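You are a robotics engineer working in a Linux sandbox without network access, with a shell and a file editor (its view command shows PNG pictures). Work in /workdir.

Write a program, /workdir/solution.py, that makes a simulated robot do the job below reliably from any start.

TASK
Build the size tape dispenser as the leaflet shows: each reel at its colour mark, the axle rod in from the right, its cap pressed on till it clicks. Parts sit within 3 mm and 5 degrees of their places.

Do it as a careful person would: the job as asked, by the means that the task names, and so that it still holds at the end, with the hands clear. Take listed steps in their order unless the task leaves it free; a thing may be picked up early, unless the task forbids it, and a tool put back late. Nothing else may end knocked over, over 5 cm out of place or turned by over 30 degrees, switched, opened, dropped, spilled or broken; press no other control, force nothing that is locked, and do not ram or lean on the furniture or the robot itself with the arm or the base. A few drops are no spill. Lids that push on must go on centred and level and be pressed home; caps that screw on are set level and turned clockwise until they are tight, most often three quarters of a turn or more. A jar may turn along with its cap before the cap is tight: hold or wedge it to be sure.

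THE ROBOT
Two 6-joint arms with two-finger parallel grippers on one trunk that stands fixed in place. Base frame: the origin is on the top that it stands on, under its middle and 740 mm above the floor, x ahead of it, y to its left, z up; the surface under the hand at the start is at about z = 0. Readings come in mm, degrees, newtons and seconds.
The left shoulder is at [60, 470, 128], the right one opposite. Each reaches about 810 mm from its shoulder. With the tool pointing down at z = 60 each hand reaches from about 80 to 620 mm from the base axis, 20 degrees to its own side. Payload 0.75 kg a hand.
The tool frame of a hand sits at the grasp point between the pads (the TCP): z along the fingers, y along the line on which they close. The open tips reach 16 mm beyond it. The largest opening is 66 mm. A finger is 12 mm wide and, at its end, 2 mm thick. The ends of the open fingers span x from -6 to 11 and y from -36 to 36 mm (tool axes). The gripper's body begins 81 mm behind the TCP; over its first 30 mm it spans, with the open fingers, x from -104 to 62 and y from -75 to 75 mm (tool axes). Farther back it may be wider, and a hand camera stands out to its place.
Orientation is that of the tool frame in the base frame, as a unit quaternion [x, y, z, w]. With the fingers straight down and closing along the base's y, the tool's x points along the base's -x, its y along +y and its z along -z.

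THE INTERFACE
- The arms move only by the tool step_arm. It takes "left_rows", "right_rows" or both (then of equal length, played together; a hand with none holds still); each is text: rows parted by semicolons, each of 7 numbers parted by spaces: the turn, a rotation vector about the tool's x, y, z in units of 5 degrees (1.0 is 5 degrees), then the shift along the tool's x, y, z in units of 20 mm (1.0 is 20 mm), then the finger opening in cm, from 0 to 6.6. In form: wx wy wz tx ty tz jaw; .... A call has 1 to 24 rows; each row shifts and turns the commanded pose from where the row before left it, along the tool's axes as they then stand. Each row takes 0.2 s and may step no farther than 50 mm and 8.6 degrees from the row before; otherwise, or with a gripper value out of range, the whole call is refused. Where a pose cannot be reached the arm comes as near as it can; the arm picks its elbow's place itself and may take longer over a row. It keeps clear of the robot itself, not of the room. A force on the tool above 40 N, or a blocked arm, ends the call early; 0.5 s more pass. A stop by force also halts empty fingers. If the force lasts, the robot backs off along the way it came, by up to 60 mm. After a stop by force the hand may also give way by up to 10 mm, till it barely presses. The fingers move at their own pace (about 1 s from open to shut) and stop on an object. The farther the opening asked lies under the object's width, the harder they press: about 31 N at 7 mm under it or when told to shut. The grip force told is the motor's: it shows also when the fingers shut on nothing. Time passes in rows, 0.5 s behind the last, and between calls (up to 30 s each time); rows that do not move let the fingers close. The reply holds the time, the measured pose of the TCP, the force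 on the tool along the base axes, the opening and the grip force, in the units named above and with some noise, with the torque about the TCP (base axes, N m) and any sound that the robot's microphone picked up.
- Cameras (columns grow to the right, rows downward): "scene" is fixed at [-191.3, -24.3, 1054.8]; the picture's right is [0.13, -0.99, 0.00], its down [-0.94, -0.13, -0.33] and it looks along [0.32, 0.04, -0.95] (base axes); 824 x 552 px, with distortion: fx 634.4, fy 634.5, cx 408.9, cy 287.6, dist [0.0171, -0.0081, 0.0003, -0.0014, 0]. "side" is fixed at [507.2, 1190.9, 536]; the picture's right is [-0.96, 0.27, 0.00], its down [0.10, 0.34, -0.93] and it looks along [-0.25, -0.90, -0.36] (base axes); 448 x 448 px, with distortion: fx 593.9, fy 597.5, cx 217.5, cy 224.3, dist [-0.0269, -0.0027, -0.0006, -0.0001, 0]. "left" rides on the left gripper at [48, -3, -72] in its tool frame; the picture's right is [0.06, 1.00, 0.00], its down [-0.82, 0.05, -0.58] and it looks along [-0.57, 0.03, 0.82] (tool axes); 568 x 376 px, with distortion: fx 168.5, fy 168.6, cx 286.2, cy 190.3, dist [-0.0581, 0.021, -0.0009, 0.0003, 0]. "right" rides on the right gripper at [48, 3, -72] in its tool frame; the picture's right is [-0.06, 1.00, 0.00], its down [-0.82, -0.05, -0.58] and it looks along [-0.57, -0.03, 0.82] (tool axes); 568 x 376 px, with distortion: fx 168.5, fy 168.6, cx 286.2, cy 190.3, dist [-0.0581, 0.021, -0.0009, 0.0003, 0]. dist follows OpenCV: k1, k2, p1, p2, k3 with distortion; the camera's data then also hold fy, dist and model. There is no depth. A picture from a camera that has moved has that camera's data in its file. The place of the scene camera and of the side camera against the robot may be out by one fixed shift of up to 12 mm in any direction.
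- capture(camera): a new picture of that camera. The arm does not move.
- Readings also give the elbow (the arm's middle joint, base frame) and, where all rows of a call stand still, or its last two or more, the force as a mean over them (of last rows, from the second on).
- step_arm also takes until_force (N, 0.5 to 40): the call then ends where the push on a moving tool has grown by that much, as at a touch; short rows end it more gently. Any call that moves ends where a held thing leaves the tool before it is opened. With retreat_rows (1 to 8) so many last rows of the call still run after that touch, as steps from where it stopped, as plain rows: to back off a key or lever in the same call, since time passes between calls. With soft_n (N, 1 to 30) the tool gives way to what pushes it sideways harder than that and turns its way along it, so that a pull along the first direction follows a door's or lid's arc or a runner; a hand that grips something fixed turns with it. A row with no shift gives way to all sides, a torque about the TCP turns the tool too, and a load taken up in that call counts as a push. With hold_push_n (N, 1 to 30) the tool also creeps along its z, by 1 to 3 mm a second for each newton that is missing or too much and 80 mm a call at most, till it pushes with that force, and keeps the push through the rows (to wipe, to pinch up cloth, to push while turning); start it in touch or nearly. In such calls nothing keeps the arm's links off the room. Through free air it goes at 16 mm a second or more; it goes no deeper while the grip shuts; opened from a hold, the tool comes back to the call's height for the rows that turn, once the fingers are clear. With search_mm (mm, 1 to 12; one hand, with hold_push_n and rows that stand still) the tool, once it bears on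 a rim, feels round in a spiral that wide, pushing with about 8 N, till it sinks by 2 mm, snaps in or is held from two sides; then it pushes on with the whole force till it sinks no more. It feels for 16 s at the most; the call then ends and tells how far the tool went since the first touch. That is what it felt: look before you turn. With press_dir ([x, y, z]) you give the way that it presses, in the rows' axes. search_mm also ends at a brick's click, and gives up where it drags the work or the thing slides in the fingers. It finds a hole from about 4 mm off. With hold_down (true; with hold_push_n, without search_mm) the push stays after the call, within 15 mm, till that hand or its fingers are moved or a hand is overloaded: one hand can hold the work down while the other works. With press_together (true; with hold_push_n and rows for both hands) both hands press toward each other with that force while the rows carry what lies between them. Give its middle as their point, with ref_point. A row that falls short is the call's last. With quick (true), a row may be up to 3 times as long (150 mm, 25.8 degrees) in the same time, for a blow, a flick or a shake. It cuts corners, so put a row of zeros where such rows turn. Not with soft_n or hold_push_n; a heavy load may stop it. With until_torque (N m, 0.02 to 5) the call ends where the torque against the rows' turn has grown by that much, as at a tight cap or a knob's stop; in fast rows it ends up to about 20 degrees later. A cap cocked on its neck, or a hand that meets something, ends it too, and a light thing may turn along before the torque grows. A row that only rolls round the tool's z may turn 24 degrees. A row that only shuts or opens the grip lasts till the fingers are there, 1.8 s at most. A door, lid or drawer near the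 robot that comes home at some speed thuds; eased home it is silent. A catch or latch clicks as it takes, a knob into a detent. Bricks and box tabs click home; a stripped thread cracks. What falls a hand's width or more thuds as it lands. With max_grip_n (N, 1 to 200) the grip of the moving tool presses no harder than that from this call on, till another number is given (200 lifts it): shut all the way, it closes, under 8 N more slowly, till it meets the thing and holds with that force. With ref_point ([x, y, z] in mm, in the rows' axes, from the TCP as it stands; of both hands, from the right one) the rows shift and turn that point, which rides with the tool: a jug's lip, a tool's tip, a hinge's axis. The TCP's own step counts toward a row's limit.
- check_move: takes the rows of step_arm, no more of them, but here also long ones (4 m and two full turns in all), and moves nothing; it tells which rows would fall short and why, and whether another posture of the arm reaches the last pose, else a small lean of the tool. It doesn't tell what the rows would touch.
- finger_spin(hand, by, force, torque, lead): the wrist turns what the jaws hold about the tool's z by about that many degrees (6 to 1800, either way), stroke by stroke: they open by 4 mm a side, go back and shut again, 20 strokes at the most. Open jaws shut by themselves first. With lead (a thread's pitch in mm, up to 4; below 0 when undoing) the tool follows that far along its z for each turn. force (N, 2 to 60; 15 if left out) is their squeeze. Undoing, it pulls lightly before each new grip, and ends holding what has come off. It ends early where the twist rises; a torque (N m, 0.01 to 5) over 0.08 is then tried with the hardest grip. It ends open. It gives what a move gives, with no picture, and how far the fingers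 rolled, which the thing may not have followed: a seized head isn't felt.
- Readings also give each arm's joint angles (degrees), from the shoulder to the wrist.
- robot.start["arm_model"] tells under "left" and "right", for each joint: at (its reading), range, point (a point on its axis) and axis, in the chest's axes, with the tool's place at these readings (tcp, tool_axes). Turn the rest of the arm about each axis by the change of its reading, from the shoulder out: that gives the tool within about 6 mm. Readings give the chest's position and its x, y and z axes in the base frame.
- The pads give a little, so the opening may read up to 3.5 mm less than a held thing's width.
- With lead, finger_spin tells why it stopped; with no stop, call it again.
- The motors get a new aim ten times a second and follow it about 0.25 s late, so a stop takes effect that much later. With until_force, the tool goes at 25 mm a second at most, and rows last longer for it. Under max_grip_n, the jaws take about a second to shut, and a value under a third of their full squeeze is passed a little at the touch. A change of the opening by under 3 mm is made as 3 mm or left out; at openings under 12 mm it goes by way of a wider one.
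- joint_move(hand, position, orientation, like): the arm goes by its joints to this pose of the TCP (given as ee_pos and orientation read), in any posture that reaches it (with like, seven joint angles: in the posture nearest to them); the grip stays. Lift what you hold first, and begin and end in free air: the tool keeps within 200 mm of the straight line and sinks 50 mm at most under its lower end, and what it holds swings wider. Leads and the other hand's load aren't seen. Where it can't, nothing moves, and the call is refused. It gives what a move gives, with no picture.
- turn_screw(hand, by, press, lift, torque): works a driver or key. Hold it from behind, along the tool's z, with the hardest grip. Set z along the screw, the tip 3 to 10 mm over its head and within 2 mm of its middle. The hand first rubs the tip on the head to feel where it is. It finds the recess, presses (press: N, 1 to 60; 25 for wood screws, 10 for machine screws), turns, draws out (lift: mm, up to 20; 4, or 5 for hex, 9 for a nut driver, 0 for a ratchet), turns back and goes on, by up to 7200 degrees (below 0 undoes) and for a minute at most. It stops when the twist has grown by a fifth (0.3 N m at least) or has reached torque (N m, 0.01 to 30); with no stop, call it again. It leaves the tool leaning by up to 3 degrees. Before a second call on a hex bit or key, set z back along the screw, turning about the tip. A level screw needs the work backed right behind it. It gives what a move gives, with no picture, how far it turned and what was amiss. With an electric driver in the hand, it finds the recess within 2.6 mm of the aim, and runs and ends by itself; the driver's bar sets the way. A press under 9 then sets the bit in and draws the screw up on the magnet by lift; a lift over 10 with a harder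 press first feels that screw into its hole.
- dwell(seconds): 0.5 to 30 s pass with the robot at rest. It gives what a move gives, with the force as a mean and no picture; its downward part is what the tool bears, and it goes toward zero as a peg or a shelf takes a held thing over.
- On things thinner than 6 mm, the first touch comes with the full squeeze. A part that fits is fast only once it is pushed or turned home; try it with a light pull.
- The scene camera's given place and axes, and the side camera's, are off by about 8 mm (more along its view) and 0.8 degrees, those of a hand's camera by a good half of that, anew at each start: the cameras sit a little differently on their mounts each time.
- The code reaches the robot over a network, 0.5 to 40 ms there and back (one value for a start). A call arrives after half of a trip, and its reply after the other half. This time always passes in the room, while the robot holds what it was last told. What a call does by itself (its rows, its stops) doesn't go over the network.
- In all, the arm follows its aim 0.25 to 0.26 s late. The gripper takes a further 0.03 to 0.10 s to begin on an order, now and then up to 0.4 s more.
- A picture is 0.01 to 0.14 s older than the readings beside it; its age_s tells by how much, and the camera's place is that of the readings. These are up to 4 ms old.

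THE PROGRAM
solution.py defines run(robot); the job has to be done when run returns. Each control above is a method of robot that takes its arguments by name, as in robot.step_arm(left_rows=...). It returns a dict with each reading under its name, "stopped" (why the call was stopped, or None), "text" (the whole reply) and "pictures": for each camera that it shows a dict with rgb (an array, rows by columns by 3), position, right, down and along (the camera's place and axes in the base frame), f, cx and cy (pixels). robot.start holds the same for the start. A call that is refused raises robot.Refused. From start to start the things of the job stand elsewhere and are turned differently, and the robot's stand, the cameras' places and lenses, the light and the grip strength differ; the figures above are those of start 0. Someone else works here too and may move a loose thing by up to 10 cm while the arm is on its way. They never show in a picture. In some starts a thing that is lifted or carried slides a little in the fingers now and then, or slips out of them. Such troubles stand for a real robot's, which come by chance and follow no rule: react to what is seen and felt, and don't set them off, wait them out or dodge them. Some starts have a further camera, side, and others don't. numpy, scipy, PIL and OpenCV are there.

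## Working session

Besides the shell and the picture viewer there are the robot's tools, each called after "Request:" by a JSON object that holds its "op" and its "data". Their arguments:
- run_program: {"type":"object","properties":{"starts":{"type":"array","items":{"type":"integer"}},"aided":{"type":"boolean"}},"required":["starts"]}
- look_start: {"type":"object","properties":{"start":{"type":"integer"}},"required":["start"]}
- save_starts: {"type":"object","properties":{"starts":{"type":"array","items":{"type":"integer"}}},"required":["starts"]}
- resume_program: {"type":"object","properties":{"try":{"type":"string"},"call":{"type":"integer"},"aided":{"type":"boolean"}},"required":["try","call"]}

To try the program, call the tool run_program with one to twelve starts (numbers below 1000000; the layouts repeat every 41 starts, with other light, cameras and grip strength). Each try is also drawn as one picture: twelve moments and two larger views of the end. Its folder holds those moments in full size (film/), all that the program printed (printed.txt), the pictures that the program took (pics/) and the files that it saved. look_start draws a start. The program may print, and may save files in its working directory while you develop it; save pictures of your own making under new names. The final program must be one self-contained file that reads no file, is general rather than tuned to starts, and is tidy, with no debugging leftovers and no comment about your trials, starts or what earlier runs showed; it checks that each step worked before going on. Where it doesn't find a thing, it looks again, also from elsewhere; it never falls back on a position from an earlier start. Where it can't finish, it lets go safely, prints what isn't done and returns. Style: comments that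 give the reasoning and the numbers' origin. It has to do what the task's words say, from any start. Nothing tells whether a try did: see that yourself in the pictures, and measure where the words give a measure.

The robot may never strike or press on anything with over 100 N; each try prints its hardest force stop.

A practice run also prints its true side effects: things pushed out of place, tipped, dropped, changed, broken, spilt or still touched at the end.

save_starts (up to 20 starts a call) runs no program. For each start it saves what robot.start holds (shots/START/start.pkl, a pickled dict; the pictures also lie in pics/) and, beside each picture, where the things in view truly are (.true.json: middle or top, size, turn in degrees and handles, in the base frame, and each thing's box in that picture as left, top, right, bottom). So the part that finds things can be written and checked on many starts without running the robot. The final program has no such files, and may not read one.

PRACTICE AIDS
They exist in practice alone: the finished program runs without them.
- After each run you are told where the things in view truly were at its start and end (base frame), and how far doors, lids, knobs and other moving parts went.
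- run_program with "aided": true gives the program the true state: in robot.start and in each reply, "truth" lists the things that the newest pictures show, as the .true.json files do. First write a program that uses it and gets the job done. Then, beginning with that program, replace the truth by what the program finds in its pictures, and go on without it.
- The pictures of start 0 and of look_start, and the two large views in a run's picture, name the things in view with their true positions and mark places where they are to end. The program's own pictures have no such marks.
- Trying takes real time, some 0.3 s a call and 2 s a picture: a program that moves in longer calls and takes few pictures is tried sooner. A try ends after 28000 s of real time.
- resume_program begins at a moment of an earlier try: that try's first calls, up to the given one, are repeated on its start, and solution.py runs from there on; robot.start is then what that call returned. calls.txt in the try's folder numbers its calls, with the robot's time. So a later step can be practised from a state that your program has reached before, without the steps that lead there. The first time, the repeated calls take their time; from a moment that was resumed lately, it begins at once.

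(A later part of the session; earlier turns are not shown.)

```bash
cd /workdir; ls; wc -l src/*.py dev/*.py; cat src/10_geometry.py src/20_vision.py
```

```text
__pycache__
dev
pics
runs
shots
solution.py
src
start0
v
  115 src/10_geometry.py
  444 src/20_vision.py
   90 src/30_shapes.py
  102 src/40_hand.py
  185 src/50_arm.py
   74 src/60_setup.py
   45 dev/arm1.py
   38 dev/cal0.py
   71 dev/common.py
   16 dev/core.py
   31 dev/debug.py
   37 dev/exp1.py
   22 dev/exp2.py
   22 dev/exp3.py
   26 dev/fing1.py
   26 dev/fing2.py
   25 dev/fing3.py
   72 dev/fing4.py
   34 dev/lib0.py
   10 dev/mont.py
   29 dev/old_shapes.py
  340 dev/old_vision.py
   11 dev/t.py
 1865 total
import cv2
import numpy as np
from scipy.optimize import least_squares
from scipy.spatial.transform import Rotation

# ---------------------------------------------------------------------------
# Poses (4 x 4, mm and degrees)
# ---------------------------------------------------------------------------

norm = np.linalg.norm
inv = np.linalg.inv


def unit(v):
    v = np.asarray(v, float)
    return v / np.maximum(norm(v, axis=-1, keepdims=True), 1e-9)


def pose(position=(0, 0, 0), axes=None):
    T = np.eye(4)
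    T[:3, 3] = position
    if axes is not None:
        T[:3, :3] = axes
    return T


def shift(x=0.0, y=0.0, z=0.0):
    return pose((x, y, z))


def turn(axis, degrees):
    return pose(axes=Rotation.from_euler(axis, degrees, degrees=True).as_matrix())


def step_pose(v):
    """The pose of a shift v[:3] and a rotation vector v[3:]."""
    return pose(v[:3], Rotation.from_rotvec(np.radians(v[3:6])).as_matrix())


def pose_step(T):
    """The inverse of step_pose."""
    return np.r_[T[:3, 3], np.degrees(Rotation.from_matrix(T[:3, :3]).as_rotvec())]


def apply(T, points):
    return np.asarray(points, float) @ T[:3, :3].T + T[:3, 3]


def yaw_of(T):
    return np.degrees(np.arctan2(T[1, 0], T[0, 0]))


def angle_between(a, b):
    return np.degrees(np.arccos(np.clip(unit(a) @ unit(b), -1, 1)))


def between(A, B, share):
    """The pose that lies this share of the straight way from A to B."""
    step = share * pose_step(inv(A) @ B)
    return A @ step_pose(step)


# Fingers straight down, closing along y.
DOWN = pose(axes=np.diag([-1.0, 1.0, -1.0]))

# ---------------------------------------------------------------------------
# The arms' links, from robot.start['arm_model'] with all joints turned to zero.
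# Joints: waist, shoulder, elbow, forearm roll, wrist pitch, wrist roll.
# ---------------------------------------------------------------------------

UPPER_ARM, FOREARM, HAND = np.array([59.55, 0.0, 300.0]), 300.0, 199.8
JOINT_LOW = np.array([-175, -104, 2, -175, -105, -175.0])
JOINT_HIGH = np.array([175, 70, 178, 175, 126, 175.0])


def joint_frames(shoulder, q):
    """The frames behind each joint, and the tool's last."""
    frames, T = [], pose(shoulder)
    links = (np.zeros(3), np.zeros(3), UPPER_ARM, np.zeros(3), (0, 0, FOREARM), np.zeros(3))
    for link, about_y, a in zip(links, (0, 1, 1, 0, 1, 0), np.radians(q)):
        c, s = np.cos(a), np.sin(a)
        T = T @ pose(link, [[c, 0, s], [0, 1, 0], [-s, 0, c]] if about_y else [[c, -s, 0], [s, c, 0], [0, 0, 1]])
        frames.append(T)
    return frames + [T @ shift(z=HAND)]


def forward(shoulder, q):
    return joint_frames(shoulder, q)[-1]


def backward(shoulder, T, near=None):
    """Joint angles for a tool pose, with the elbow up; out of reach, the arm is straight.

    Of the wrist's two postures it takes the one nearer to the angles near, else the usual one.
    """
    wrist = T[:3, 3] - HAND * T[:3, 2] - shoulder
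    upper, crook = norm(UPPER_ARM), np.arctan2(UPPER_ARM[0], UPPER_ARM[2])
    bend = np.arccos(np.clip((wrist @ wrist - upper ** 2 - FOREARM ** 2) / (2 * upper * FOREARM), -1, 1))
    lean = np.arctan2(norm(wrist[:2]), wrist[2]) - np.arctan2(FOREARM * np.sin(bend), upper + FOREARM * np.cos(bend))
    q = np.degrees([np.arctan2(wrist[1], wrist[0]), lean - crook, bend + crook])
    R = (turn('z', q[0]) @ turn('y', q[1] + q[2]))[:3, :3].T @ T[:3, :3]
    angles = np.degrees([np.arctan2(R[1, 2], R[0, 2]), np.arccos(np.clip(R[2, 2], -1, 1)),
                         np.arctan2(R[2, 1], -R[2, 0])])
    flipped = (angles * [1, -1, 1] + [0, 180, 0] + 720) % 360 - 180
    if near is not None and norm(flipped - near[3:]) < norm(angles - near[3:]):
        angles = flipped
    return np.r_[q, angles]


def jacobian(shoulder, q):
    """How the TCP shifts (mm) and turns (degrees), in the room's axes, per degree of each joint."""
    frames = joint_frames(shoulder, q)
    axes = np.array([F[:3, 1 if about_y else 2] for F, about_y in zip(frames, (0, 1, 1, 0, 1, 0))])
    levers = np.array([frames[-1][:3, 3] - F[:3, 3] for F in frames[:6]])
    return np.c_[np.radians(np.cross(axes, levers)), axes].T


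# ---------------------------------------------------------------------------
# Pictures and the fitting of shapes to their edges
# ---------------------------------------------------------------------------

# Colours (RGB) of the materials' upward faces as the hand cameras show them.
PAINT = dict(table=(165, 165, 150), walnut=(142, 90, 60), groove=(45, 25, 15),
             ply=(205, 172, 115), rack=(75, 76, 80), board=(165, 130, 86),
             red=(178, 53, 54), yellow=(228, 184, 59), green=(60, 127, 73),
             blue=(68, 93, 158), tape=(200, 195, 180), orange=(187, 91, 28),
             brass=(125, 89, 28), steel=(120, 118, 114), black=(34, 32, 32),
             hole=(40, 30, 20))
MATERIALS = list(PAINT)
VAGUE = ('groove', 'hole', 'tape', 'steel')     # no colour to go by
# Brightness, red against green and yellow against blue. Brightness counts
# least, as shadows change it most.
OPPONENT = np.array([[1 / 6, 1 / 6, 1 / 6], [1.2, -1.2, 0], [0.45, 0.45, -0.9]], np.float32)
PAINT_FEATURES = np.array([PAINT[m] for m in MATERIALS], float) @ OPPONENT.T


def tint_of(rgb):
    rgb = np.log(np.asarray(rgb, np.float32) + 10)
    return np.stack([rgb.mean(-1), rgb[..., 0] - rgb[..., 1], rgb[..., 1] - rgb[..., 2]], -1)


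class Picture:
    """One camera picture with its lens; T is the camera's pose (x right, y down, z along)."""

    def __init__(self, data):
        self.rgb = np.asarray(data['rgb'])
        self.height, self.width = self.rgb.shape[:2]
        self.focal = np.array([data['f'], data.get('fy', data['f'])], float)
        self.centre = np.array([data['cx'], data['cy']], float)
        self.dist = np.array(data.get('dist', np.zeros(5)), float)
        axes = np.c_[data['right'], data['down'], data['along']]
        self.T = pose(data['position'], Rotation.from_matrix(axes).as_matrix())
        self.features = cv2.GaussianBlur(self.rgb.astype(np.float32) @ OPPONENT.T, (0, 0), 0.6)
        self.blind = np.zeros((self.height, self.width), bool)
        # A fit may move the camera by about sigma along and about the axes of pivot.
        self.pivot, self.sigma = self.T.copy(), np.zeros(6)
        self._tints = None

    def move(self, M):
        self.T, self.pivot = M @ self.T, M @ self.pivot

    def _distort(self, xy):
        k1, k2, p1, p2, k3 = self.dist
        x, y = xy[..., 0], xy[..., 1]
        r2 = np.minimum(x * x + y * y, 6.0)     # the polynomial holds inside the picture only
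        gain = 1 + r2 * (k1 + r2 * (k2 + r2 * k3))
        return np.stack([x * gain + 2 * p1 * x * y + p2 * (r2 + 2 * x * x),
                         y * gain + p1 * (r2 + 2 * y * y) + 2 * p2 * x * y], -1)

    def pixels(self, local):
        """Pixels of points given in the camera's own axes."""
        xy = local[..., :2] / np.maximum(local[..., 2:], 1.0)
        return self._distort(xy) * self.focal + self.centre

    def project(self, points):
        return self.pixels(apply(inv(self.T), points))

    def rays(self, uv):
        """Unit directions of the rays through pixels, in the room's axes."""
        want = (np.asarray(uv, float) - self.centre) / self.focal
        xy = want.copy()
        for _ in range(12):
            xy += 0.8 * (want - self._distort(xy))
        return unit(np.concatenate([xy, np.ones_like(xy[..., :1])], -1)) @ self.T[:3, :3].T

    def on_level(self, uv, z):
        """Where the rays through pixels meet the level plane at height z."""
        d = self.rays(uv)
        return self.T[:3, 3] + d * (z - self.T[2, 3]) / np.minimum(d[..., 2:], -1e-6)

    def sample(self, uv, image=None):
        """Values between the pixels; uv is rows x columns x 2."""
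        uv = uv.astype(np.float32)
        return cv2.remap(self.features if image is None else image, uv[..., 0], uv[..., 1],
                         cv2.INTER_LINEAR, borderMode=cv2.BORDER_REPLICATE)

    def shows(self, uv, margin=3):
        """Which pixels lie inside the picture and not behind the hand's own fingers."""
        u, v = uv[..., 0], uv[..., 1]
        inside = (u > margin) & (u < self.width - 1 - margin) & (v > margin) & (v < self.height - 1 - margin)
        return inside & ~self.blind[np.where(inside, v, 0).astype(int), np.where(inside, u, 0).astype(int)]

    def tints(self):
        """Log brightness and log colour ratios, balanced so that the grey table has its usual colour."""
        if self._tints is None:
            tints, table = tint_of(cv2.GaussianBlur(self.rgb, (0, 0), 0.8)), tint_of(PAINT['table'])
            grid = np.stack(np.meshgrid(np.arange(0, 480, 12), np.arange(-480, 481, 12), [0]), -1).reshape(-1, 3)
            grid = grid[(grid - self.T[:3, 3]) @ self.T[:3, 2] > 20]
            uv = self.project(grid)
            u, v = uv[self.shows(uv)].astype(int).T
            grey = tints[v, u]
            grey = grey[(norm(grey[:, 1:] - table[1:], axis=1) < 0.22) & (grey[:, 0] > table[0] - 0.6)]
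            self._tints = tints + (table - np.median(grey, 0) if len(grey) > 40 else 0)
        return self._tints


class Shape:
    """A rigid shape of boxes and cylinders, with sample points along their edges."""

    def __init__(self):
        self.boxes, self.rounds = [], []
        self.points, self.tangents = np.zeros((0, 3)), np.zeros((0, 3))

    def line(self, a, b, spacing=3.0):
        a, b = np.array(a, float), np.array(b, float)
        n = max(1, int(round(norm(b - a) / spacing)))
        self.points = np.r_[self.points, a + (b - a) * ((np.arange(n) + 0.5) / n)[:, None]]
        self.tangents = np.r_[self.tangents, np.tile(unit(b - a), (n, 1))]

    def box(self, xs, ys, zs, material, spacing=3.0):
        """A box between the given bounds; without a spacing it only hides what is behind it."""
        self.boxes.append((np.array([xs, ys, zs], float).T, MATERIALS.index(material)))
        if spacing:
            for i in (0, 1):
                for j in (0, 1):
                    self.line((xs[0], ys[i], zs[j]), (xs[1], ys[i], zs[j]), spacing)
                    self.line((xs[i], ys[0], zs[j]), (xs[i], ys[1], zs[j]), spacing)
                    self.line((xs[i], ys[j], zs[0]), (xs[i], ys[j], zs[1]), spacing)
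        return self

    def round(self, radius, ys, material, x=0.0, z=0.0, spacing=2.0):
        """A cylinder along y through (x, z)."""
        self.rounds.append((radius, np.array(ys, float), np.array([x, 0, z], float),
                            MATERIALS.index(material), spacing))
        if spacing:
            a = np.linspace(0, 2 * np.pi, max(12, int(2 * np.pi * radius / spacing)), endpoint=False)
            for y in ys if abs(ys[1] - ys[0]) > 0.2 else ys[:1]:
                self.points = np.r_[self.points, np.c_[x + radius * np.cos(a), 0 * a + y, z + radius * np.sin(a)]]
                self.tangents = np.r_[self.tangents, np.c_[-np.sin(a), 0 * a, np.cos(a)]]
        return self

    def edges(self, eye):
        """The edge samples, with the cylinders' outlines as seen from eye."""
        points, tangents = [self.points], [self.tangents]
        for radius, ys, middle, _, spacing in self.rounds:
            n = int((ys[1] - ys[0]) / spacing) if spacing else 0
            to_eye = (eye - middle)[[0, 2]]
            if n == 0 or norm(to_eye) < 1.05 * radius:
                continue
            y = ys[0] + (ys[1] - ys[0]) * (np.arange(n) + 0.5) / n
            for side in (-1, 1):
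                a = np.arctan2(to_eye[1], to_eye[0]) + side * np.arccos(radius / norm(to_eye))
                points.append(middle + np.c_[0 * y + radius * np.cos(a), y, 0 * y + radius * np.sin(a)])
                tangents.append(np.tile([0.0, 1.0, 0.0], (n, 1)))
        return np.concatenate(points), np.concatenate(tangents)

    def cast(self, eye, rays):
        """Distance, material and surface normal of the first hit of each ray."""
        rays = np.where(np.abs(rays) < 1e-9, 1e-9, rays)
        depth, paint, normal = np.full(len(rays), np.inf), np.zeros(len(rays), int), np.zeros((len(rays), 3))
        for bounds, material in self.boxes:
            t = (bounds[:, None, :] - eye) / rays
            enter = t.min(0)
            near = enter.max(1)
            hit = np.flatnonzero((near < t.max(0).min(1)) & (near > 0) & (near < depth))
            axis = enter[hit].argmax(1)
            depth[hit], paint[hit], normal[hit] = near[hit], material, 0
            normal[hit, axis] = -np.sign(rays[hit, axis])
        for radius, ys, middle, material, _ in self.rounds:
            o, d = (eye - middle)[[0, 2]], rays[:, [0, 2]]
            a, b = (d * d).sum(1), d @ o
            square = b * b - a * (o @ o - radius ** 2)
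            root = np.sqrt(np.maximum(square, 0))
            t = (ys[:, None] - eye[1]) / rays[:, 1]
            side, end = (-b - root) / a, t.min(0)
            near = np.maximum(side, end)
            hit = np.flatnonzero((square > 0) & (near < np.minimum((-b + root) / a, t.max(0)))
                                 & (near > 0) & (near < depth))
            depth[hit], paint[hit] = near[hit], material
            outward = (eye - middle + rays[hit] * near[hit, None]) * [1, 0, 1] / radius
            normal[hit] = np.where((side > end)[hit, None], outward, -np.sign(rays[hit]) * [0, 1, 0])
        return depth, paint, normal

    def distance(self, points):
        """How far each point lies outside the shape."""
        gaps = [np.maximum(bounds[0] - points, points - bounds[1]) for bounds, _ in self.boxes]
        gaps += [np.c_[norm((points - middle)[:, [0, 2]], axis=1) - radius,
                       np.maximum(ys[0] - points[:, 1], points[:, 1] - ys[1])] for radius, ys, middle, _, _ in self.rounds]
        return np.min([norm(np.maximum(g, 0), axis=1) + np.minimum(g.max(1), 0) for g in gaps], 0)


class Body:
    """A shape at a pose, for one fit.

    sigma: how far it may be off, along and about its own axes (0: not at all).
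    on: a body that it sits in, or a picture whose hand holds it; it moves with that.
    used: False if it only hides other things.
    """

    def __init__(self, shape, T, sigma=(0,) * 6, on=None, used=True):
        self.shape, self.T, self.sigma = shape, T.copy(), np.array(sigma, float)
        self.on, self.used = on, used
        self.seen, self.match, self.spread = 0, 0.0, self.sigma

    @property
    def pivot(self):
        return self.T

    def move(self, M):
        self.T = M @ self.T


def look_through(pic, bodies, uv, ground):
    """Distance and expected colour of what the pixels uv show."""
    eye, rays = pic.T[:3, 3], pic.rays(uv)
    depth = np.full(len(uv), 1e4)
    paint, normal = np.full(len(uv), MATERIALS.index(ground)), np.tile([0.0, 0.0, 1.0], (len(uv), 1))
    for body in bodies:
        d, m, n = body.shape.cast(apply(inv(body.T), eye), rays @ body.T[:3, :3])
        hit = d < depth
        depth[hit], paint[hit], normal[hit] = d[hit], m[hit], n[hit] @ body.T[:3, :3].T
    # The light comes from above: upright faces show about half as bright.
    shade = 0.55 + 0.45 * np.clip(normal[:, 2], -0.3, 1)
    return depth, PAINT_FEATURES[paint] * shade[:, None]


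def visible_edges(pic, bodies, ground):
    """The edge samples in view: owner, point, pixel normal and expected colour step."""
    eye = pic.T[:3, 3]
    owner, points, tangents = [], [], []
    for i, body in enumerate(bodies):
        if body.used:
            p, t = body.shape.edges(apply(inv(body.T), eye))
            owner.append(np.full(len(p), i))
            points.append(apply(body.T, p))
            tangents.append(t @ body.T[:3, :3].T)
    owner, points, tangents = map(np.concatenate, (owner, points, tangents))
    uv = pic.project(points)
    along = pic.project(points + tangents) - uv
    keep = pic.shows(uv) & ((points - eye) @ pic.T[:3, 2] > 15)
    # An edge seen end on says little; of samples that crowd in one place, one is enough.
    keep &= norm(np.cross(tangents, unit(points - eye)), axis=1) > 0.2
    owner, points, uv, along = owner[keep], points[keep], uv[keep], unit(along[keep])
    across = np.c_[-along[:, 1], along[:, 0]]
    across *= np.where(across @ [0.8, 0.6] < 0, -1, 1)[:, None]
    offsets = np.array([-0.15, 0.15, -1.3, 1.3])
    depth, colour = look_through(pic, bodies, (uv + offsets[:, None, None] * across).reshape(-1, 2), ground)
    depth, colour = depth.reshape(4, -1), colour.reshape(4, -1, 3)
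    step, wide_step = colour[1] - colour[0], colour[3] - colour[2]
    size = norm(step, axis=1)
    keep = (depth[:2].min(0) > norm(points - eye, axis=1) - 3.5) & (size > 12)
    # Where a second edge runs within the blur, the two cannot be told apart.
    keep &= norm(wide_step - step, axis=1) < 0.6 * size
    cell = np.c_[np.floor(uv / 2), np.round(across * 1.2)][keep]
    index = np.flatnonzero(keep)[np.unique(cell, axis=0, return_index=True)[1]]
    return owner[index], points[index], across[index], step[index]


def edge_strength(pic, uv, across, step, reach):
    """How well the picture shows the expected colour step, every half pixel across each edge."""
    offsets = np.arange(-reach - 1.5, reach + 1.6, 0.5)
    line = uv[:, None] + offsets[None, :, None] * across[:, None]
    along = np.c_[across[:, 1], -across[:, 0]][:, None]
    profile = (pic.sample(line - along) + pic.sample(line) + pic.sample(line + along)) / 3
    change = profile[:, 4:] - profile[:, :-4]
    # Steps count in proportion to the brightness about them, so shadows do no harm.
    light = 95 / (15 + profile[..., 0].max(1))
    strength = np.einsum('nkc,nc->nk', change, unit(step)) * (light / np.sqrt(45 * norm(step, axis=1)))[:, None]
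    return offsets[2:-2], np.where(pic.shows(line[:, 2:-2], 1), strength, 0)


def nearest_edges(pic, uv, across, step, reach):
    """For each sample the offset (pixels) of the likeliest edge and its weight (0: none)."""
    offsets, strength = edge_strength(pic, uv, across, step, reach)
    middle = strength[:, 1:-1]
    peak = (middle >= strength[:, :-2]) & (middle > strength[:, 2:]) & (middle > 0.1)
    merit = np.where(peak, np.sqrt(np.clip(middle, 0, 0.8)) * np.exp(-0.5 * (offsets[1:-1] / reach) ** 2), 0)
    k, n = merit.argmax(1) + 1, np.arange(len(uv))
    a, b, c = strength[n, k - 1], strength[n, k], strength[n, k + 1]
    offset = offsets[k] + 0.25 * (a - c) / np.minimum(a - 2 * b + c, -1e-6) * (merit.max(1) > 0)
    return offset, np.where(merit.max(1) > 0, np.clip(b / 0.4, 0, 1), 0)


def twist(points, T):
    """How points move (n x 3 x 6) with small steps (mm, degrees) along and about the axes of T."""
    axes = T[:3, :3].T
    turning = np.radians(np.cross(axes[None], (points - T[:3, 3])[:, None]))
    return np.concatenate([np.broadcast_to(axes, turning.shape), turning], 1).transpose(0, 2, 1)


def move_all(things, steps):
    """Moves each picture and body by its own step and by that of what carries it."""
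    moves = [t.pivot @ step_pose(step) @ inv(t.pivot) for t, step in zip(things, steps)]
    for thing, move in zip(things, moves):
        carrier = getattr(thing, 'on', None)
        thing.move(moves[things.index(carrier)] @ move if carrier in things else move)


def fit(pictures, bodies, reaches=(6, 4, 2.5, 1.5), ground='table'):
    """Moves the cameras and the bodies till the bodies' edges lie on those of the pictures.

    Each pass looks for edges within its reach (pixels). Afterwards each body tells how
    many of its samples were in view (seen), what share was found (match) and how sure
    its pose is (spread, covariance).
    """
    things = pictures + bodies
    sigma = np.concatenate([t.sigma for t in things])
    free = sigma > 0
    total = np.zeros(len(sigma))
    for reach in reaches:
        parts = []
        for pic in pictures:
            owner, points, across, step = visible_edges(pic, bodies, ground)
            if len(owner) == 0:
                continue
            uv = pic.project(points)
            slope = np.stack([((pic.project(points + 0.1 * e) - uv) * across).sum(1) * 10 for e in np.eye(3)], 1)
            J = np.zeros((len(uv), len(things), 6))
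            J[:, things.index(pic)] = -np.einsum('nc,ncd->nd', slope, twist(points, pic.pivot))
            for i, body in enumerate(bodies):
                mine = owner == i
                for moved in (body, body.on):
                    if moved in things:
                        J[mine, things.index(moved)] += np.einsum('nc,ncd->nd', slope[mine],
                                                                  twist(points[mine], moved.pivot))
            parts.append((owner, J.reshape(len(uv), -1)[:, free], *nearest_edges(pic, uv, across, step, reach)))
        if not parts:
            break
        owner, J, offset, weight = map(np.concatenate, zip(*parts))
        x = np.zeros(free.sum())
        # Neighbouring samples err alike, so each counts as if it were 1.2 pixels unsure.
        for width in reach * np.array([1.0, 0.6, 0.4, 0.3, 0.3, 0.3]):
            w = weight / (1 + ((offset - J @ x) / max(width, 0.5)) ** 2) ** 2 / 1.2 ** 2
            H = (J.T * w) @ J + np.diag(sigma[free] ** -2.0)
            x = np.linalg.solve(H, (J.T * w) @ offset - total[free] / sigma[free] ** 2)
        change, covariance = np.zeros(len(sigma)), np.zeros((len(sigma), len(sigma)))
        change[free], covariance[np.ix_(free, free)] = x, inv(H)
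        total += change
        move_all(things, change.reshape(-1, 6))
        for i, thing in enumerate(things):
            thing.covariance = covariance[6 * i:6 * i + 6, 6 * i:6 * i + 6]
            thing.spread = np.sqrt(np.diag(thing.covariance))
        found = (weight > 0.3) & (np.abs(offset - J @ x) < 0.9)
        for i, body in enumerate(bodies):
            body.seen = int((owner == i).sum())
            body.match = found[owner == i].sum() / max(body.seen, 1)


def search(pic, bodies, ground='table', tries=2500):
    """Brings the camera and the first body near their fit from far off: random trial poses,
    narrowed down on ever sharper copies of the picture. Bodies that sit in the first go along."""
    main = bodies[0]
    riders = [i for i, b in enumerate(bodies) if b is main or b.on is main]
    owner, points, across, step = visible_edges(pic, bodies, ground)
    random = np.random.default_rng(0)
    index = random.permutation(np.flatnonzero(np.isin(owner, riders)))[:260]
    if len(index) < 6:
        return
    points, across, step = points[index], across[index], step[index]
    sigma = np.r_[pic.sigma * (main.on is not pic), main.sigma]

    def moves(trials, T):
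        M = np.tile(np.eye(4), (len(trials), 1, 1))
        M[:, :3, :3], M[:, :3, 3] = Rotation.from_rotvec(np.radians(trials[:, 3:])).as_matrix(), trials[:, :3]
        return T @ M @ inv(T)

    def project(trials):
        M = inv(moves(trials[:, :6], pic.pivot) @ pic.T) @ moves(trials[:, 6:], main.T)
        return pic.pixels(points @ M[:, :3, :3].transpose(0, 2, 1) + M[:, None, :3, 3])

    trials = np.r_[np.zeros((1, 12)), 1.2 * random.normal(size=(tries, 12))] * (sigma > 0)
    # The blur matches the spacing of the trials, in pixels.
    scatter = np.median(norm(project(trials[1:200] * sigma) - pic.project(points), axis=2))
    for width in (0.45, 0.25, 0.14, 0.08, 0.04):
        blur = float(np.clip(0.45 * width * scatter, 0.8, 4.0))
        image = cv2.GaussianBlur(pic.features, (0, 0), blur)
        uv = project(trials * sigma)
        low, high = pic.sample(uv - 1.2 * blur * across, image), pic.sample(uv + 1.2 * blur * across, image)
        light = 95 / (15 + np.maximum(low[..., 0], high[..., 0]))
        strength = ((high - low) * unit(step)).sum(2) * light / np.sqrt(45 * norm(step, axis=1))
        score = np.where(pic.shows(uv, 1), np.clip(strength, -0.2, 0.6), 0.05).mean(1) - 0.001 * (trials ** 2).sum(1)
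        best = trials[np.argsort(-score)[:40]]
        trials = np.r_[best, np.repeat(best, tries // 80, 0)]
        trials[40:] += 0.6 * width * random.normal(size=trials[40:].shape) * (sigma > 0)
    steps = np.zeros((1 + len(bodies), 6))
    steps[:2] = (best[0] * sigma).reshape(2, 6)
    move_all([pic] + bodies, steps)


def likeness(tints, material):
    """From 0 to 1: how much tints look like the material, lit or in shade."""
    paint = tint_of(PAINT[material])
    off = tints - paint
    bright = np.maximum(np.maximum(off[..., 0] - 0.2, -0.7 - off[..., 0]), 0) / 0.2
    # Strong colours fade or deepen with the light far more than their hue changes.
    depth, hue = norm(paint[1:]), unit(paint[1:] + 1e-3)
    along = off[..., 1:] @ hue / (0.08 + 0.27 * depth)
    aside = off[..., 1:] @ np.array([-hue[1], hue[0]]) / (0.07 + 0.07 * depth)
    return np.exp(-0.5 * (bright ** 2 + along ** 2 + aside ** 2)).astype(np.float32)


def spot(pic, shape, T, level, radius, yaws=(0,), cell=2.0, most=3):
    """Looks for a shape within radius of the pose T, turned about the upright by any of yaws.

    The picture is flattened onto the plane at height level and compared with the shape's
    colours, which also have to end at its outline. Gives the best few as (score, pose).
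    """
    extent = int(norm(shape.points, axis=1).max() * 1.25 / cell) + 6
    span = extent + int(radius / cell)
    steps = np.arange(-span, span + 1) * cell
    ground = np.stack(np.meshgrid(T[0, 3] + steps, T[1, 3] + steps, [level], indexing='ij'), -1)[:, :, 0]
    eye, uv = pic.T[:3, 3], pic.project(ground)
    shown = (pic.shows(uv, 1) & ((ground - eye) @ pic.T[:3, 2] > 20)).astype(np.float32)
    tints = pic.sample(uv, pic.tints())
    middle = slice(span - extent, span + extent + 1)
    rays = unit(ground[middle, middle] - eye).reshape(-1, 3)
    maps, scores, poses = {}, [], []

    def total(image, mask):
        return cv2.matchTemplate(image, mask.astype(np.float32), cv2.TM_CCORR)

    for yaw in yaws:
        poses.append(pose(T[:3, 3], (turn('z', yaw) @ T)[:3, :3]))
        depth, paint, _ = shape.cast(apply(inv(poses[-1]), eye), rays @ poses[-1][:3, :3])
        paint = np.where(np.isfinite(depth), paint, -1).reshape(2 * extent + 1, -1)
        counts = {m: (paint == i).sum() for i, m in enumerate(MATERIALS) if m not in VAGUE and (paint == i).any()}
        if not counts:
            return []
        for m in counts:
            if m not in maps:
                maps[m] = likeness(tints, m) * shown
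        inner = np.isin(paint, [MATERIALS.index(m) for m in counts])
        away = cv2.distanceTransform((paint < 0).astype(np.uint8), cv2.DIST_L2, 3) * cell
        rim = (away > 3) & (away < 12)
        # What is out of view counts for nothing, but at least half has to be in view.
        inside = sum(total(maps[m], paint == MATERIALS.index(m)) for m in counts)
        inside /= np.maximum(total(shown, inner), 0.5 * inner.sum()) + 0.1 * inner.sum()
        outside = total(maps[max(counts, key=counts.get)], rim) / np.maximum(total(shown, rim), 0.3 * rim.sum())
        scores.append(inside - outside)
    turned, score = np.argmax(scores, 0), np.max(scores, 0)
    x, y = np.meshgrid(*[steps[extent:len(steps) - extent]] * 2, indexing='ij')
    score[np.hypot(x, y) > radius + cell] = -1
    found = []
    for _ in range(most):
        k = np.unravel_index(score.argmax(), score.shape)
        if score[k] > 0.1:
            found.append((float(score[k]), shift(x[k], y[k]) @ poses[turned[k]]))
        score[np.hypot(x - x[k], y - y[k]) < 22] = -1
    return found
```

```bash
cd /workdir; cat src/30_shapes.py src/40_hand.py
```

```text
# ---------------------------------------------------------------------------
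# The parts, as measured in close pictures. In each part's own axes y runs along
# the dispenser (to the left), x away from the colour marks and z up.
# ---------------------------------------------------------------------------

COLOURS = ('red', 'yellow', 'green', 'blue')
SLOTS = (84, 42, 0, -42, -84)           # y of the base's slots, and of the holder's
BAYS = dict(zip(COLOURS, (63, 21, -21, -63)))
AXLE_X, AXLE_Z = 4.0, 48.0              # the line of the dividers' holes, in the base's axes


def make_base(H=21.0, C=1.5, F=8.0, W=3.4, X0=-46.5, X1=54.5, L0=-63.0, L1=-49.5, LW=16.5, RX=21.0, RW=3.5, RL=15.0, RH=27):
    s = Shape()
    s.box((-64, 64), (-110, 110), (0, F - 0.1), 'walnut')
    s.box((X0, X1), (-100, 100), (F - 0.1, F), 'groove', None)
    s.box((-64, X0 - C), (-110, 110), (F, H), 'walnut').box((X1 + C, 64), (-110, 110), (F, H), 'walnut')
    s.box((X0 - C, X0), (-110, 110), (F, H - C), 'walnut', None).box((X1, X1 + C), (-110, 110), (F, H - C), 'walnut', None)
    ys = np.r_[-110, (np.arange(-84, 85, 42)[:, None] + [-W, W]).ravel(), 110].reshape(-1, 2)
    for y0, y1 in ys:
        s.box((X0, X1), (y0, y1), (F, H - C), 'walnut', None)
        s.box((X0 - C, X1 + C), (y0 + C * (y0 > -110), y1 - C * (y1 < 110)), (H - C, H), 'walnut', None)
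    for y in (-110, 110):
        s.line((X0, y, H), (X1, y, H))
    for y in range(-84, 85, 42):
        s.box((X0, X1), (y - W, y + W), (F, H - C), 'groove')
    for colour, y in zip(COLOURS, (63, 21, -21, -63)):
        s.box((L0, L1), (y - LW, y + LW), (H, H + 0.02), colour, 2.0)
        for x in (4 - RX, 4 + RX):
            s.box((x - RW, x + RW), (y - RL, y + RL), (H, RH), 'walnut')
    return s


def make_divider(N0=33.7, N1=42.3, ND=13.0, C=1.5, TOP=35.0, W=50.0, HR=6.0, TH=3.0):
    """About the middle of its hole."""
    s = Shape()
    s.box((-W, W), (-TH, TH), (-40, TOP - ND), 'ply', 2.0)
    for x0, x1 in ((-W, -N1), (-N0, N0), (N1, W)):
        s.box((x0, x1), (-TH, TH), (TOP - ND, TOP - C), 'ply', None)
        s.box((x0 + C, x1 - C), (-TH, TH), (TOP - C, TOP), 'ply', None)
        for y in (-TH, TH):
            s.line((x0 + C, y, TOP), (x1 - C, y, TOP), 2.0)
            for x in (x0, x1):
                s.line((x, y, TOP - ND), (x, y, TOP - C), 2.0)
        for x in (x0, x1):
            s.line((x, -TH, TOP - C), (x, TH, TOP - C), 1.5)
    return s.round(HR, (-TH - 0.02, TH + 0.02), 'hole')


def make_holder(X=30.0, W=6.0, H=19.0, P=5.0, G=3.4, E=105.0):
    s = Shape().box((-55, 55), (-110, 110), (0, P), 'rack')
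    for y0, y1 in np.r_[-E, (np.arange(-84, 85, 42)[:, None] + [-G, G]).ravel(), E].reshape(-1, 2):
        for x in (-X, X):
            s.box((x - W, x + W), (y0, y1), (P, H), 'rack', None)
    return s


def make_reel(colour, R=28.0, F=1.5, RT=27.0, RH=10.0):
    s = Shape().round(R, (-12, F - 12), colour).round(R, (12 - F, 12), colour)
    return s.round(RT, (F - 12, 12 - F), 'tape').round(RH, (-12.02, 12.02), 'hole')


def make_cap(R=11.0, H=10.0):
    """Its opening faces -y."""
    return Shape().round(R, (-H, H), 'orange', spacing=1.2)


def make_rod():
    """About the face of its knob."""
    return Shape().round(12, (-18, 0), 'black', spacing=1.5).round(4, (0, 178), 'steel').round(2.5, (178, 188), 'steel')


def make_roller():
    return Shape().round(8, (-100, -90), 'brass').round(4, (-90, 90), 'brass').round(8, (90, 100), 'brass')


def make_rack():
    """The holder with its dividers, as one blot of colour."""
    s = Shape().box((-55, 55), (-110, 110), (0, 5), 'rack')
    for y in SLOTS:
        s.box((-50, 50), (y - 3, y + 3), (5, 80), 'ply')
    return s


BASE, DIVIDER, HOLDER, FULL_HOLDER = make_base(), make_divider(), make_holder(), make_rack()
CAP, ROD, ROLLER = make_cap(), make_rod(), make_roller()
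REELS = {colour: make_reel(colour) for colour in COLOURS}
BOARD = Shape().box((-115, 115), (-140, 140), (0, 8), 'board')
LYING = turn('x', 90)       # a reel or the cap with its axis upright


# ---------------------------------------------------------------------------
# The hand. Its camera sits up to 10 mm from its stated place, so it is placed
# anew by the outlines of the fingers, which it always sees.
# ---------------------------------------------------------------------------

OPEN = 66.0
# The cameras' mean poses in their tools' axes, as steps.
MOUNTS = dict(left=(46.9, -2.9, -71.8, -28.06, -26.45, 83.62), right=(46.9, 2.9, -71.8, -26.86, -28.55, 90.21))
# Straight pieces of a finger's outline, measured in pictures (tool axes, y from its pad):
# the two ends, how many samples, the way to the bright side, the least opening that shows it.
FINGER_OUTLINE = (((6.17, 0.06, 16.3), (-1.6, -0.02, 15.52), 5, (0, -1, 0), 0),
                  ((-1.9, 0.16, 14.45), (-23.04, 5.87, -44.8), 24, (0, -1, 0), 0),
                  ((8.39, 1.68, 16.3), (15.81, 17.96, -20.98), 16, (1, 0, 0.3), 0),
                  ((9.41, 6.34, -40.69), (7.38, 5.55, -30.58), 6, (-1, 0, 0), 50),
                  ((15.57, 7.81, -55.54), (7.58, 7.71, -55.56), 8, (0, 0, 1), 35),
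                  ((10.14, 6.47, -43.25), (14.81, 7.08, -48.26), 8, (-1, 0, -1), 35))
# A finger's cross-sections from tip to root: z, least and greatest x, inner and outer y.
FINGER = np.array([(16, -3, 9, 0, 2), (8, -5, 10, 0, 5.5), (0, -7.5, 12, 0, 9), (-10, -11, 14, 1, 13.5),
                   (-21, -15, 16, 2, 18), (-35, -20, 20, 4, 24), (-50, -25, 24, 6, 40), (-66, -25, 24, 6, 42)])
# The rest of the hand as boxes: rail, camera, bracket and motor.
HAND_BOXES = (((-26, 26), (-75, 75), (-111, -81)), ((30, 62), (-16, 16), (-100, -70)),
              ((-104, -26), (-26, 26), (-135, -86)), ((-32, 32), (-38, 38), (-200, -111)))


def hand_shape(gap):
    s = Shape()
    for (z1, *thin), (z0, *thick) in zip(FINGER, FINGER[1:]):
        x0, x1, y0, y1 = np.mean([thin, thick], 0)
        s.box((x0, x1), (gap / 2 + y0, gap / 2 + y1), (z0, z1), 'black', None)
        s.box((x0, x1), (-gap / 2 - y1, -gap / 2 - y0), (z0, z1), 'black', None)
    for bounds in HAND_BOXES:
        s.box(*bounds, 'black', None)
    return s


def hand_points(gap):
    """Points all over the hand, for judging its clearance."""
    s = Shape()
    for bounds in HAND_BOXES:
        s.box(*bounds, 'black', 14.0)
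    fingers = [(x, side * (gap / 2 + y), z) for z, x0, x1, y0, y1 in FINGER
               for x in (x0, (x0 + x1) / 2, x1) for y in (y0, y1) for side in (-1, 1)]
    return np.r_[fingers, s.points]


def finger_samples(gap):
    """Points on both fingers' outlines, the outline's direction there and the way to the bright side."""
    samples = [(np.multiply((p + (0, gap / 2, 0), unit(np.subtract(b, a)), bright), (1, side, 1)))
               for side in (-1, 1) for a, b, n, bright, least in FINGER_OUTLINE if gap >= least
               for p in np.linspace(a, b, n)]
    return np.array(samples).transpose(1, 0, 2)


def find_mount(pictures, usual):
    """The camera's pose in the tool's axes, from pictures that show the empty fingers."""
    def outline(pic, mount):
        points, tangents, bright = finger_samples(pic.gap)
        uv, ahead, aside = (pic.pixels(apply(inv(mount), p))
                            for p in (points, points + 0.1 * tangents, points + 0.1 * bright))
        across = unit(ahead - uv)[:, ::-1] * [-1, 1]
        return points, uv, across * np.sign(((aside - uv) * across).sum(1))[:, None]

    def mount_at(x):
        return shift(*x[:3]) @ usual @ step_pose(np.r_[0, 0, 0, x[3:]])

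    # First every whole millimetre within 12 mm, for the darkest fingers on the brightest ground.
    shifts = np.stack(np.meshgrid(*[np.arange(-12, 12.1)] * 3), -1).reshape(-1, 3)
    score = 0
    for pic in pictures[:3]:
        points, _, across = outline(pic, usual)
        uv = pic.pixels(apply(inv(usual), points[::2] - shifts[:, None]))
        light = np.log(cv2.GaussianBlur(pic.features[..., 0], (0, 0), 1.5) + 8)
        step = pic.sample(uv + 3 * across[::2], light) - pic.sample(uv - 3 * across[::2], light)
        score = score + np.clip(step, -1, 0.7).sum(1)
    x = np.r_[shifts[score.argmax()], 0, 0, 0]
    stiffness = np.array([5, 5, 5, 0.3, 0.3, 0.3]) ** -2
    for reach in (5, 4, 3, 2, 1.5, 1.5):
        H, pull = np.diag(stiffness), -stiffness * x
        for pic in pictures:
            _, uv, across = outline(pic, mount_at(x))
            offset, weight = nearest_edges(pic, uv, across, np.tile([50.0, 0, 0], (len(uv), 1)), reach)
            weight = weight / (1 + (offset / max(reach / 3, 0.4)) ** 2) ** 2 * 4 / len(pictures)
            J = np.array([((outline(pic, mount_at(x + 0.01 * e))[1] - uv) * across).sum(1) * 100 for e in np.eye(6)])
            H, pull = H + (J * weight) @ J.T, pull + (J * weight) @ offset
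        x = x + np.linalg.solve(H, pull)
    return mount_at(x)


def finger_mask(pic, mount):
    """The pixels that the fingers cover: all below these two lines and outward of them."""
    mask = np.zeros((pic.height, pic.width), np.uint8)
    for side in (-1, 1):
        for corners, drop in (([(17.4, 21, -27.5), (8, 0.5, 16.8), (-2.3, 0, 15.8), (-25.6, 6.5, -52.5), (-18, 8, -70)], 60),
                              ([(23, 60, -41), (23, 6, -41), (-18, 8, -70)], 0)):
            line = np.concatenate([np.linspace(a, b, 8) for a, b in zip(corners, corners[1:])])
            uv = pic.pixels(apply(inv(mount), (line + (0, pic.gap / 2, 0)) * (1, side, 1)))
            far = pic.width / 2 + 500 * side
            uv = np.r_[[[far, uv[0, 1] + drop]], uv, [[uv[-1, 0], 600], [far, 600]]]
            cv2.fillPoly(mask, [np.round(uv).astype(np.int32)], 1)
    return cv2.dilate(mask, np.ones((7, 7), np.uint8)) > 0
```

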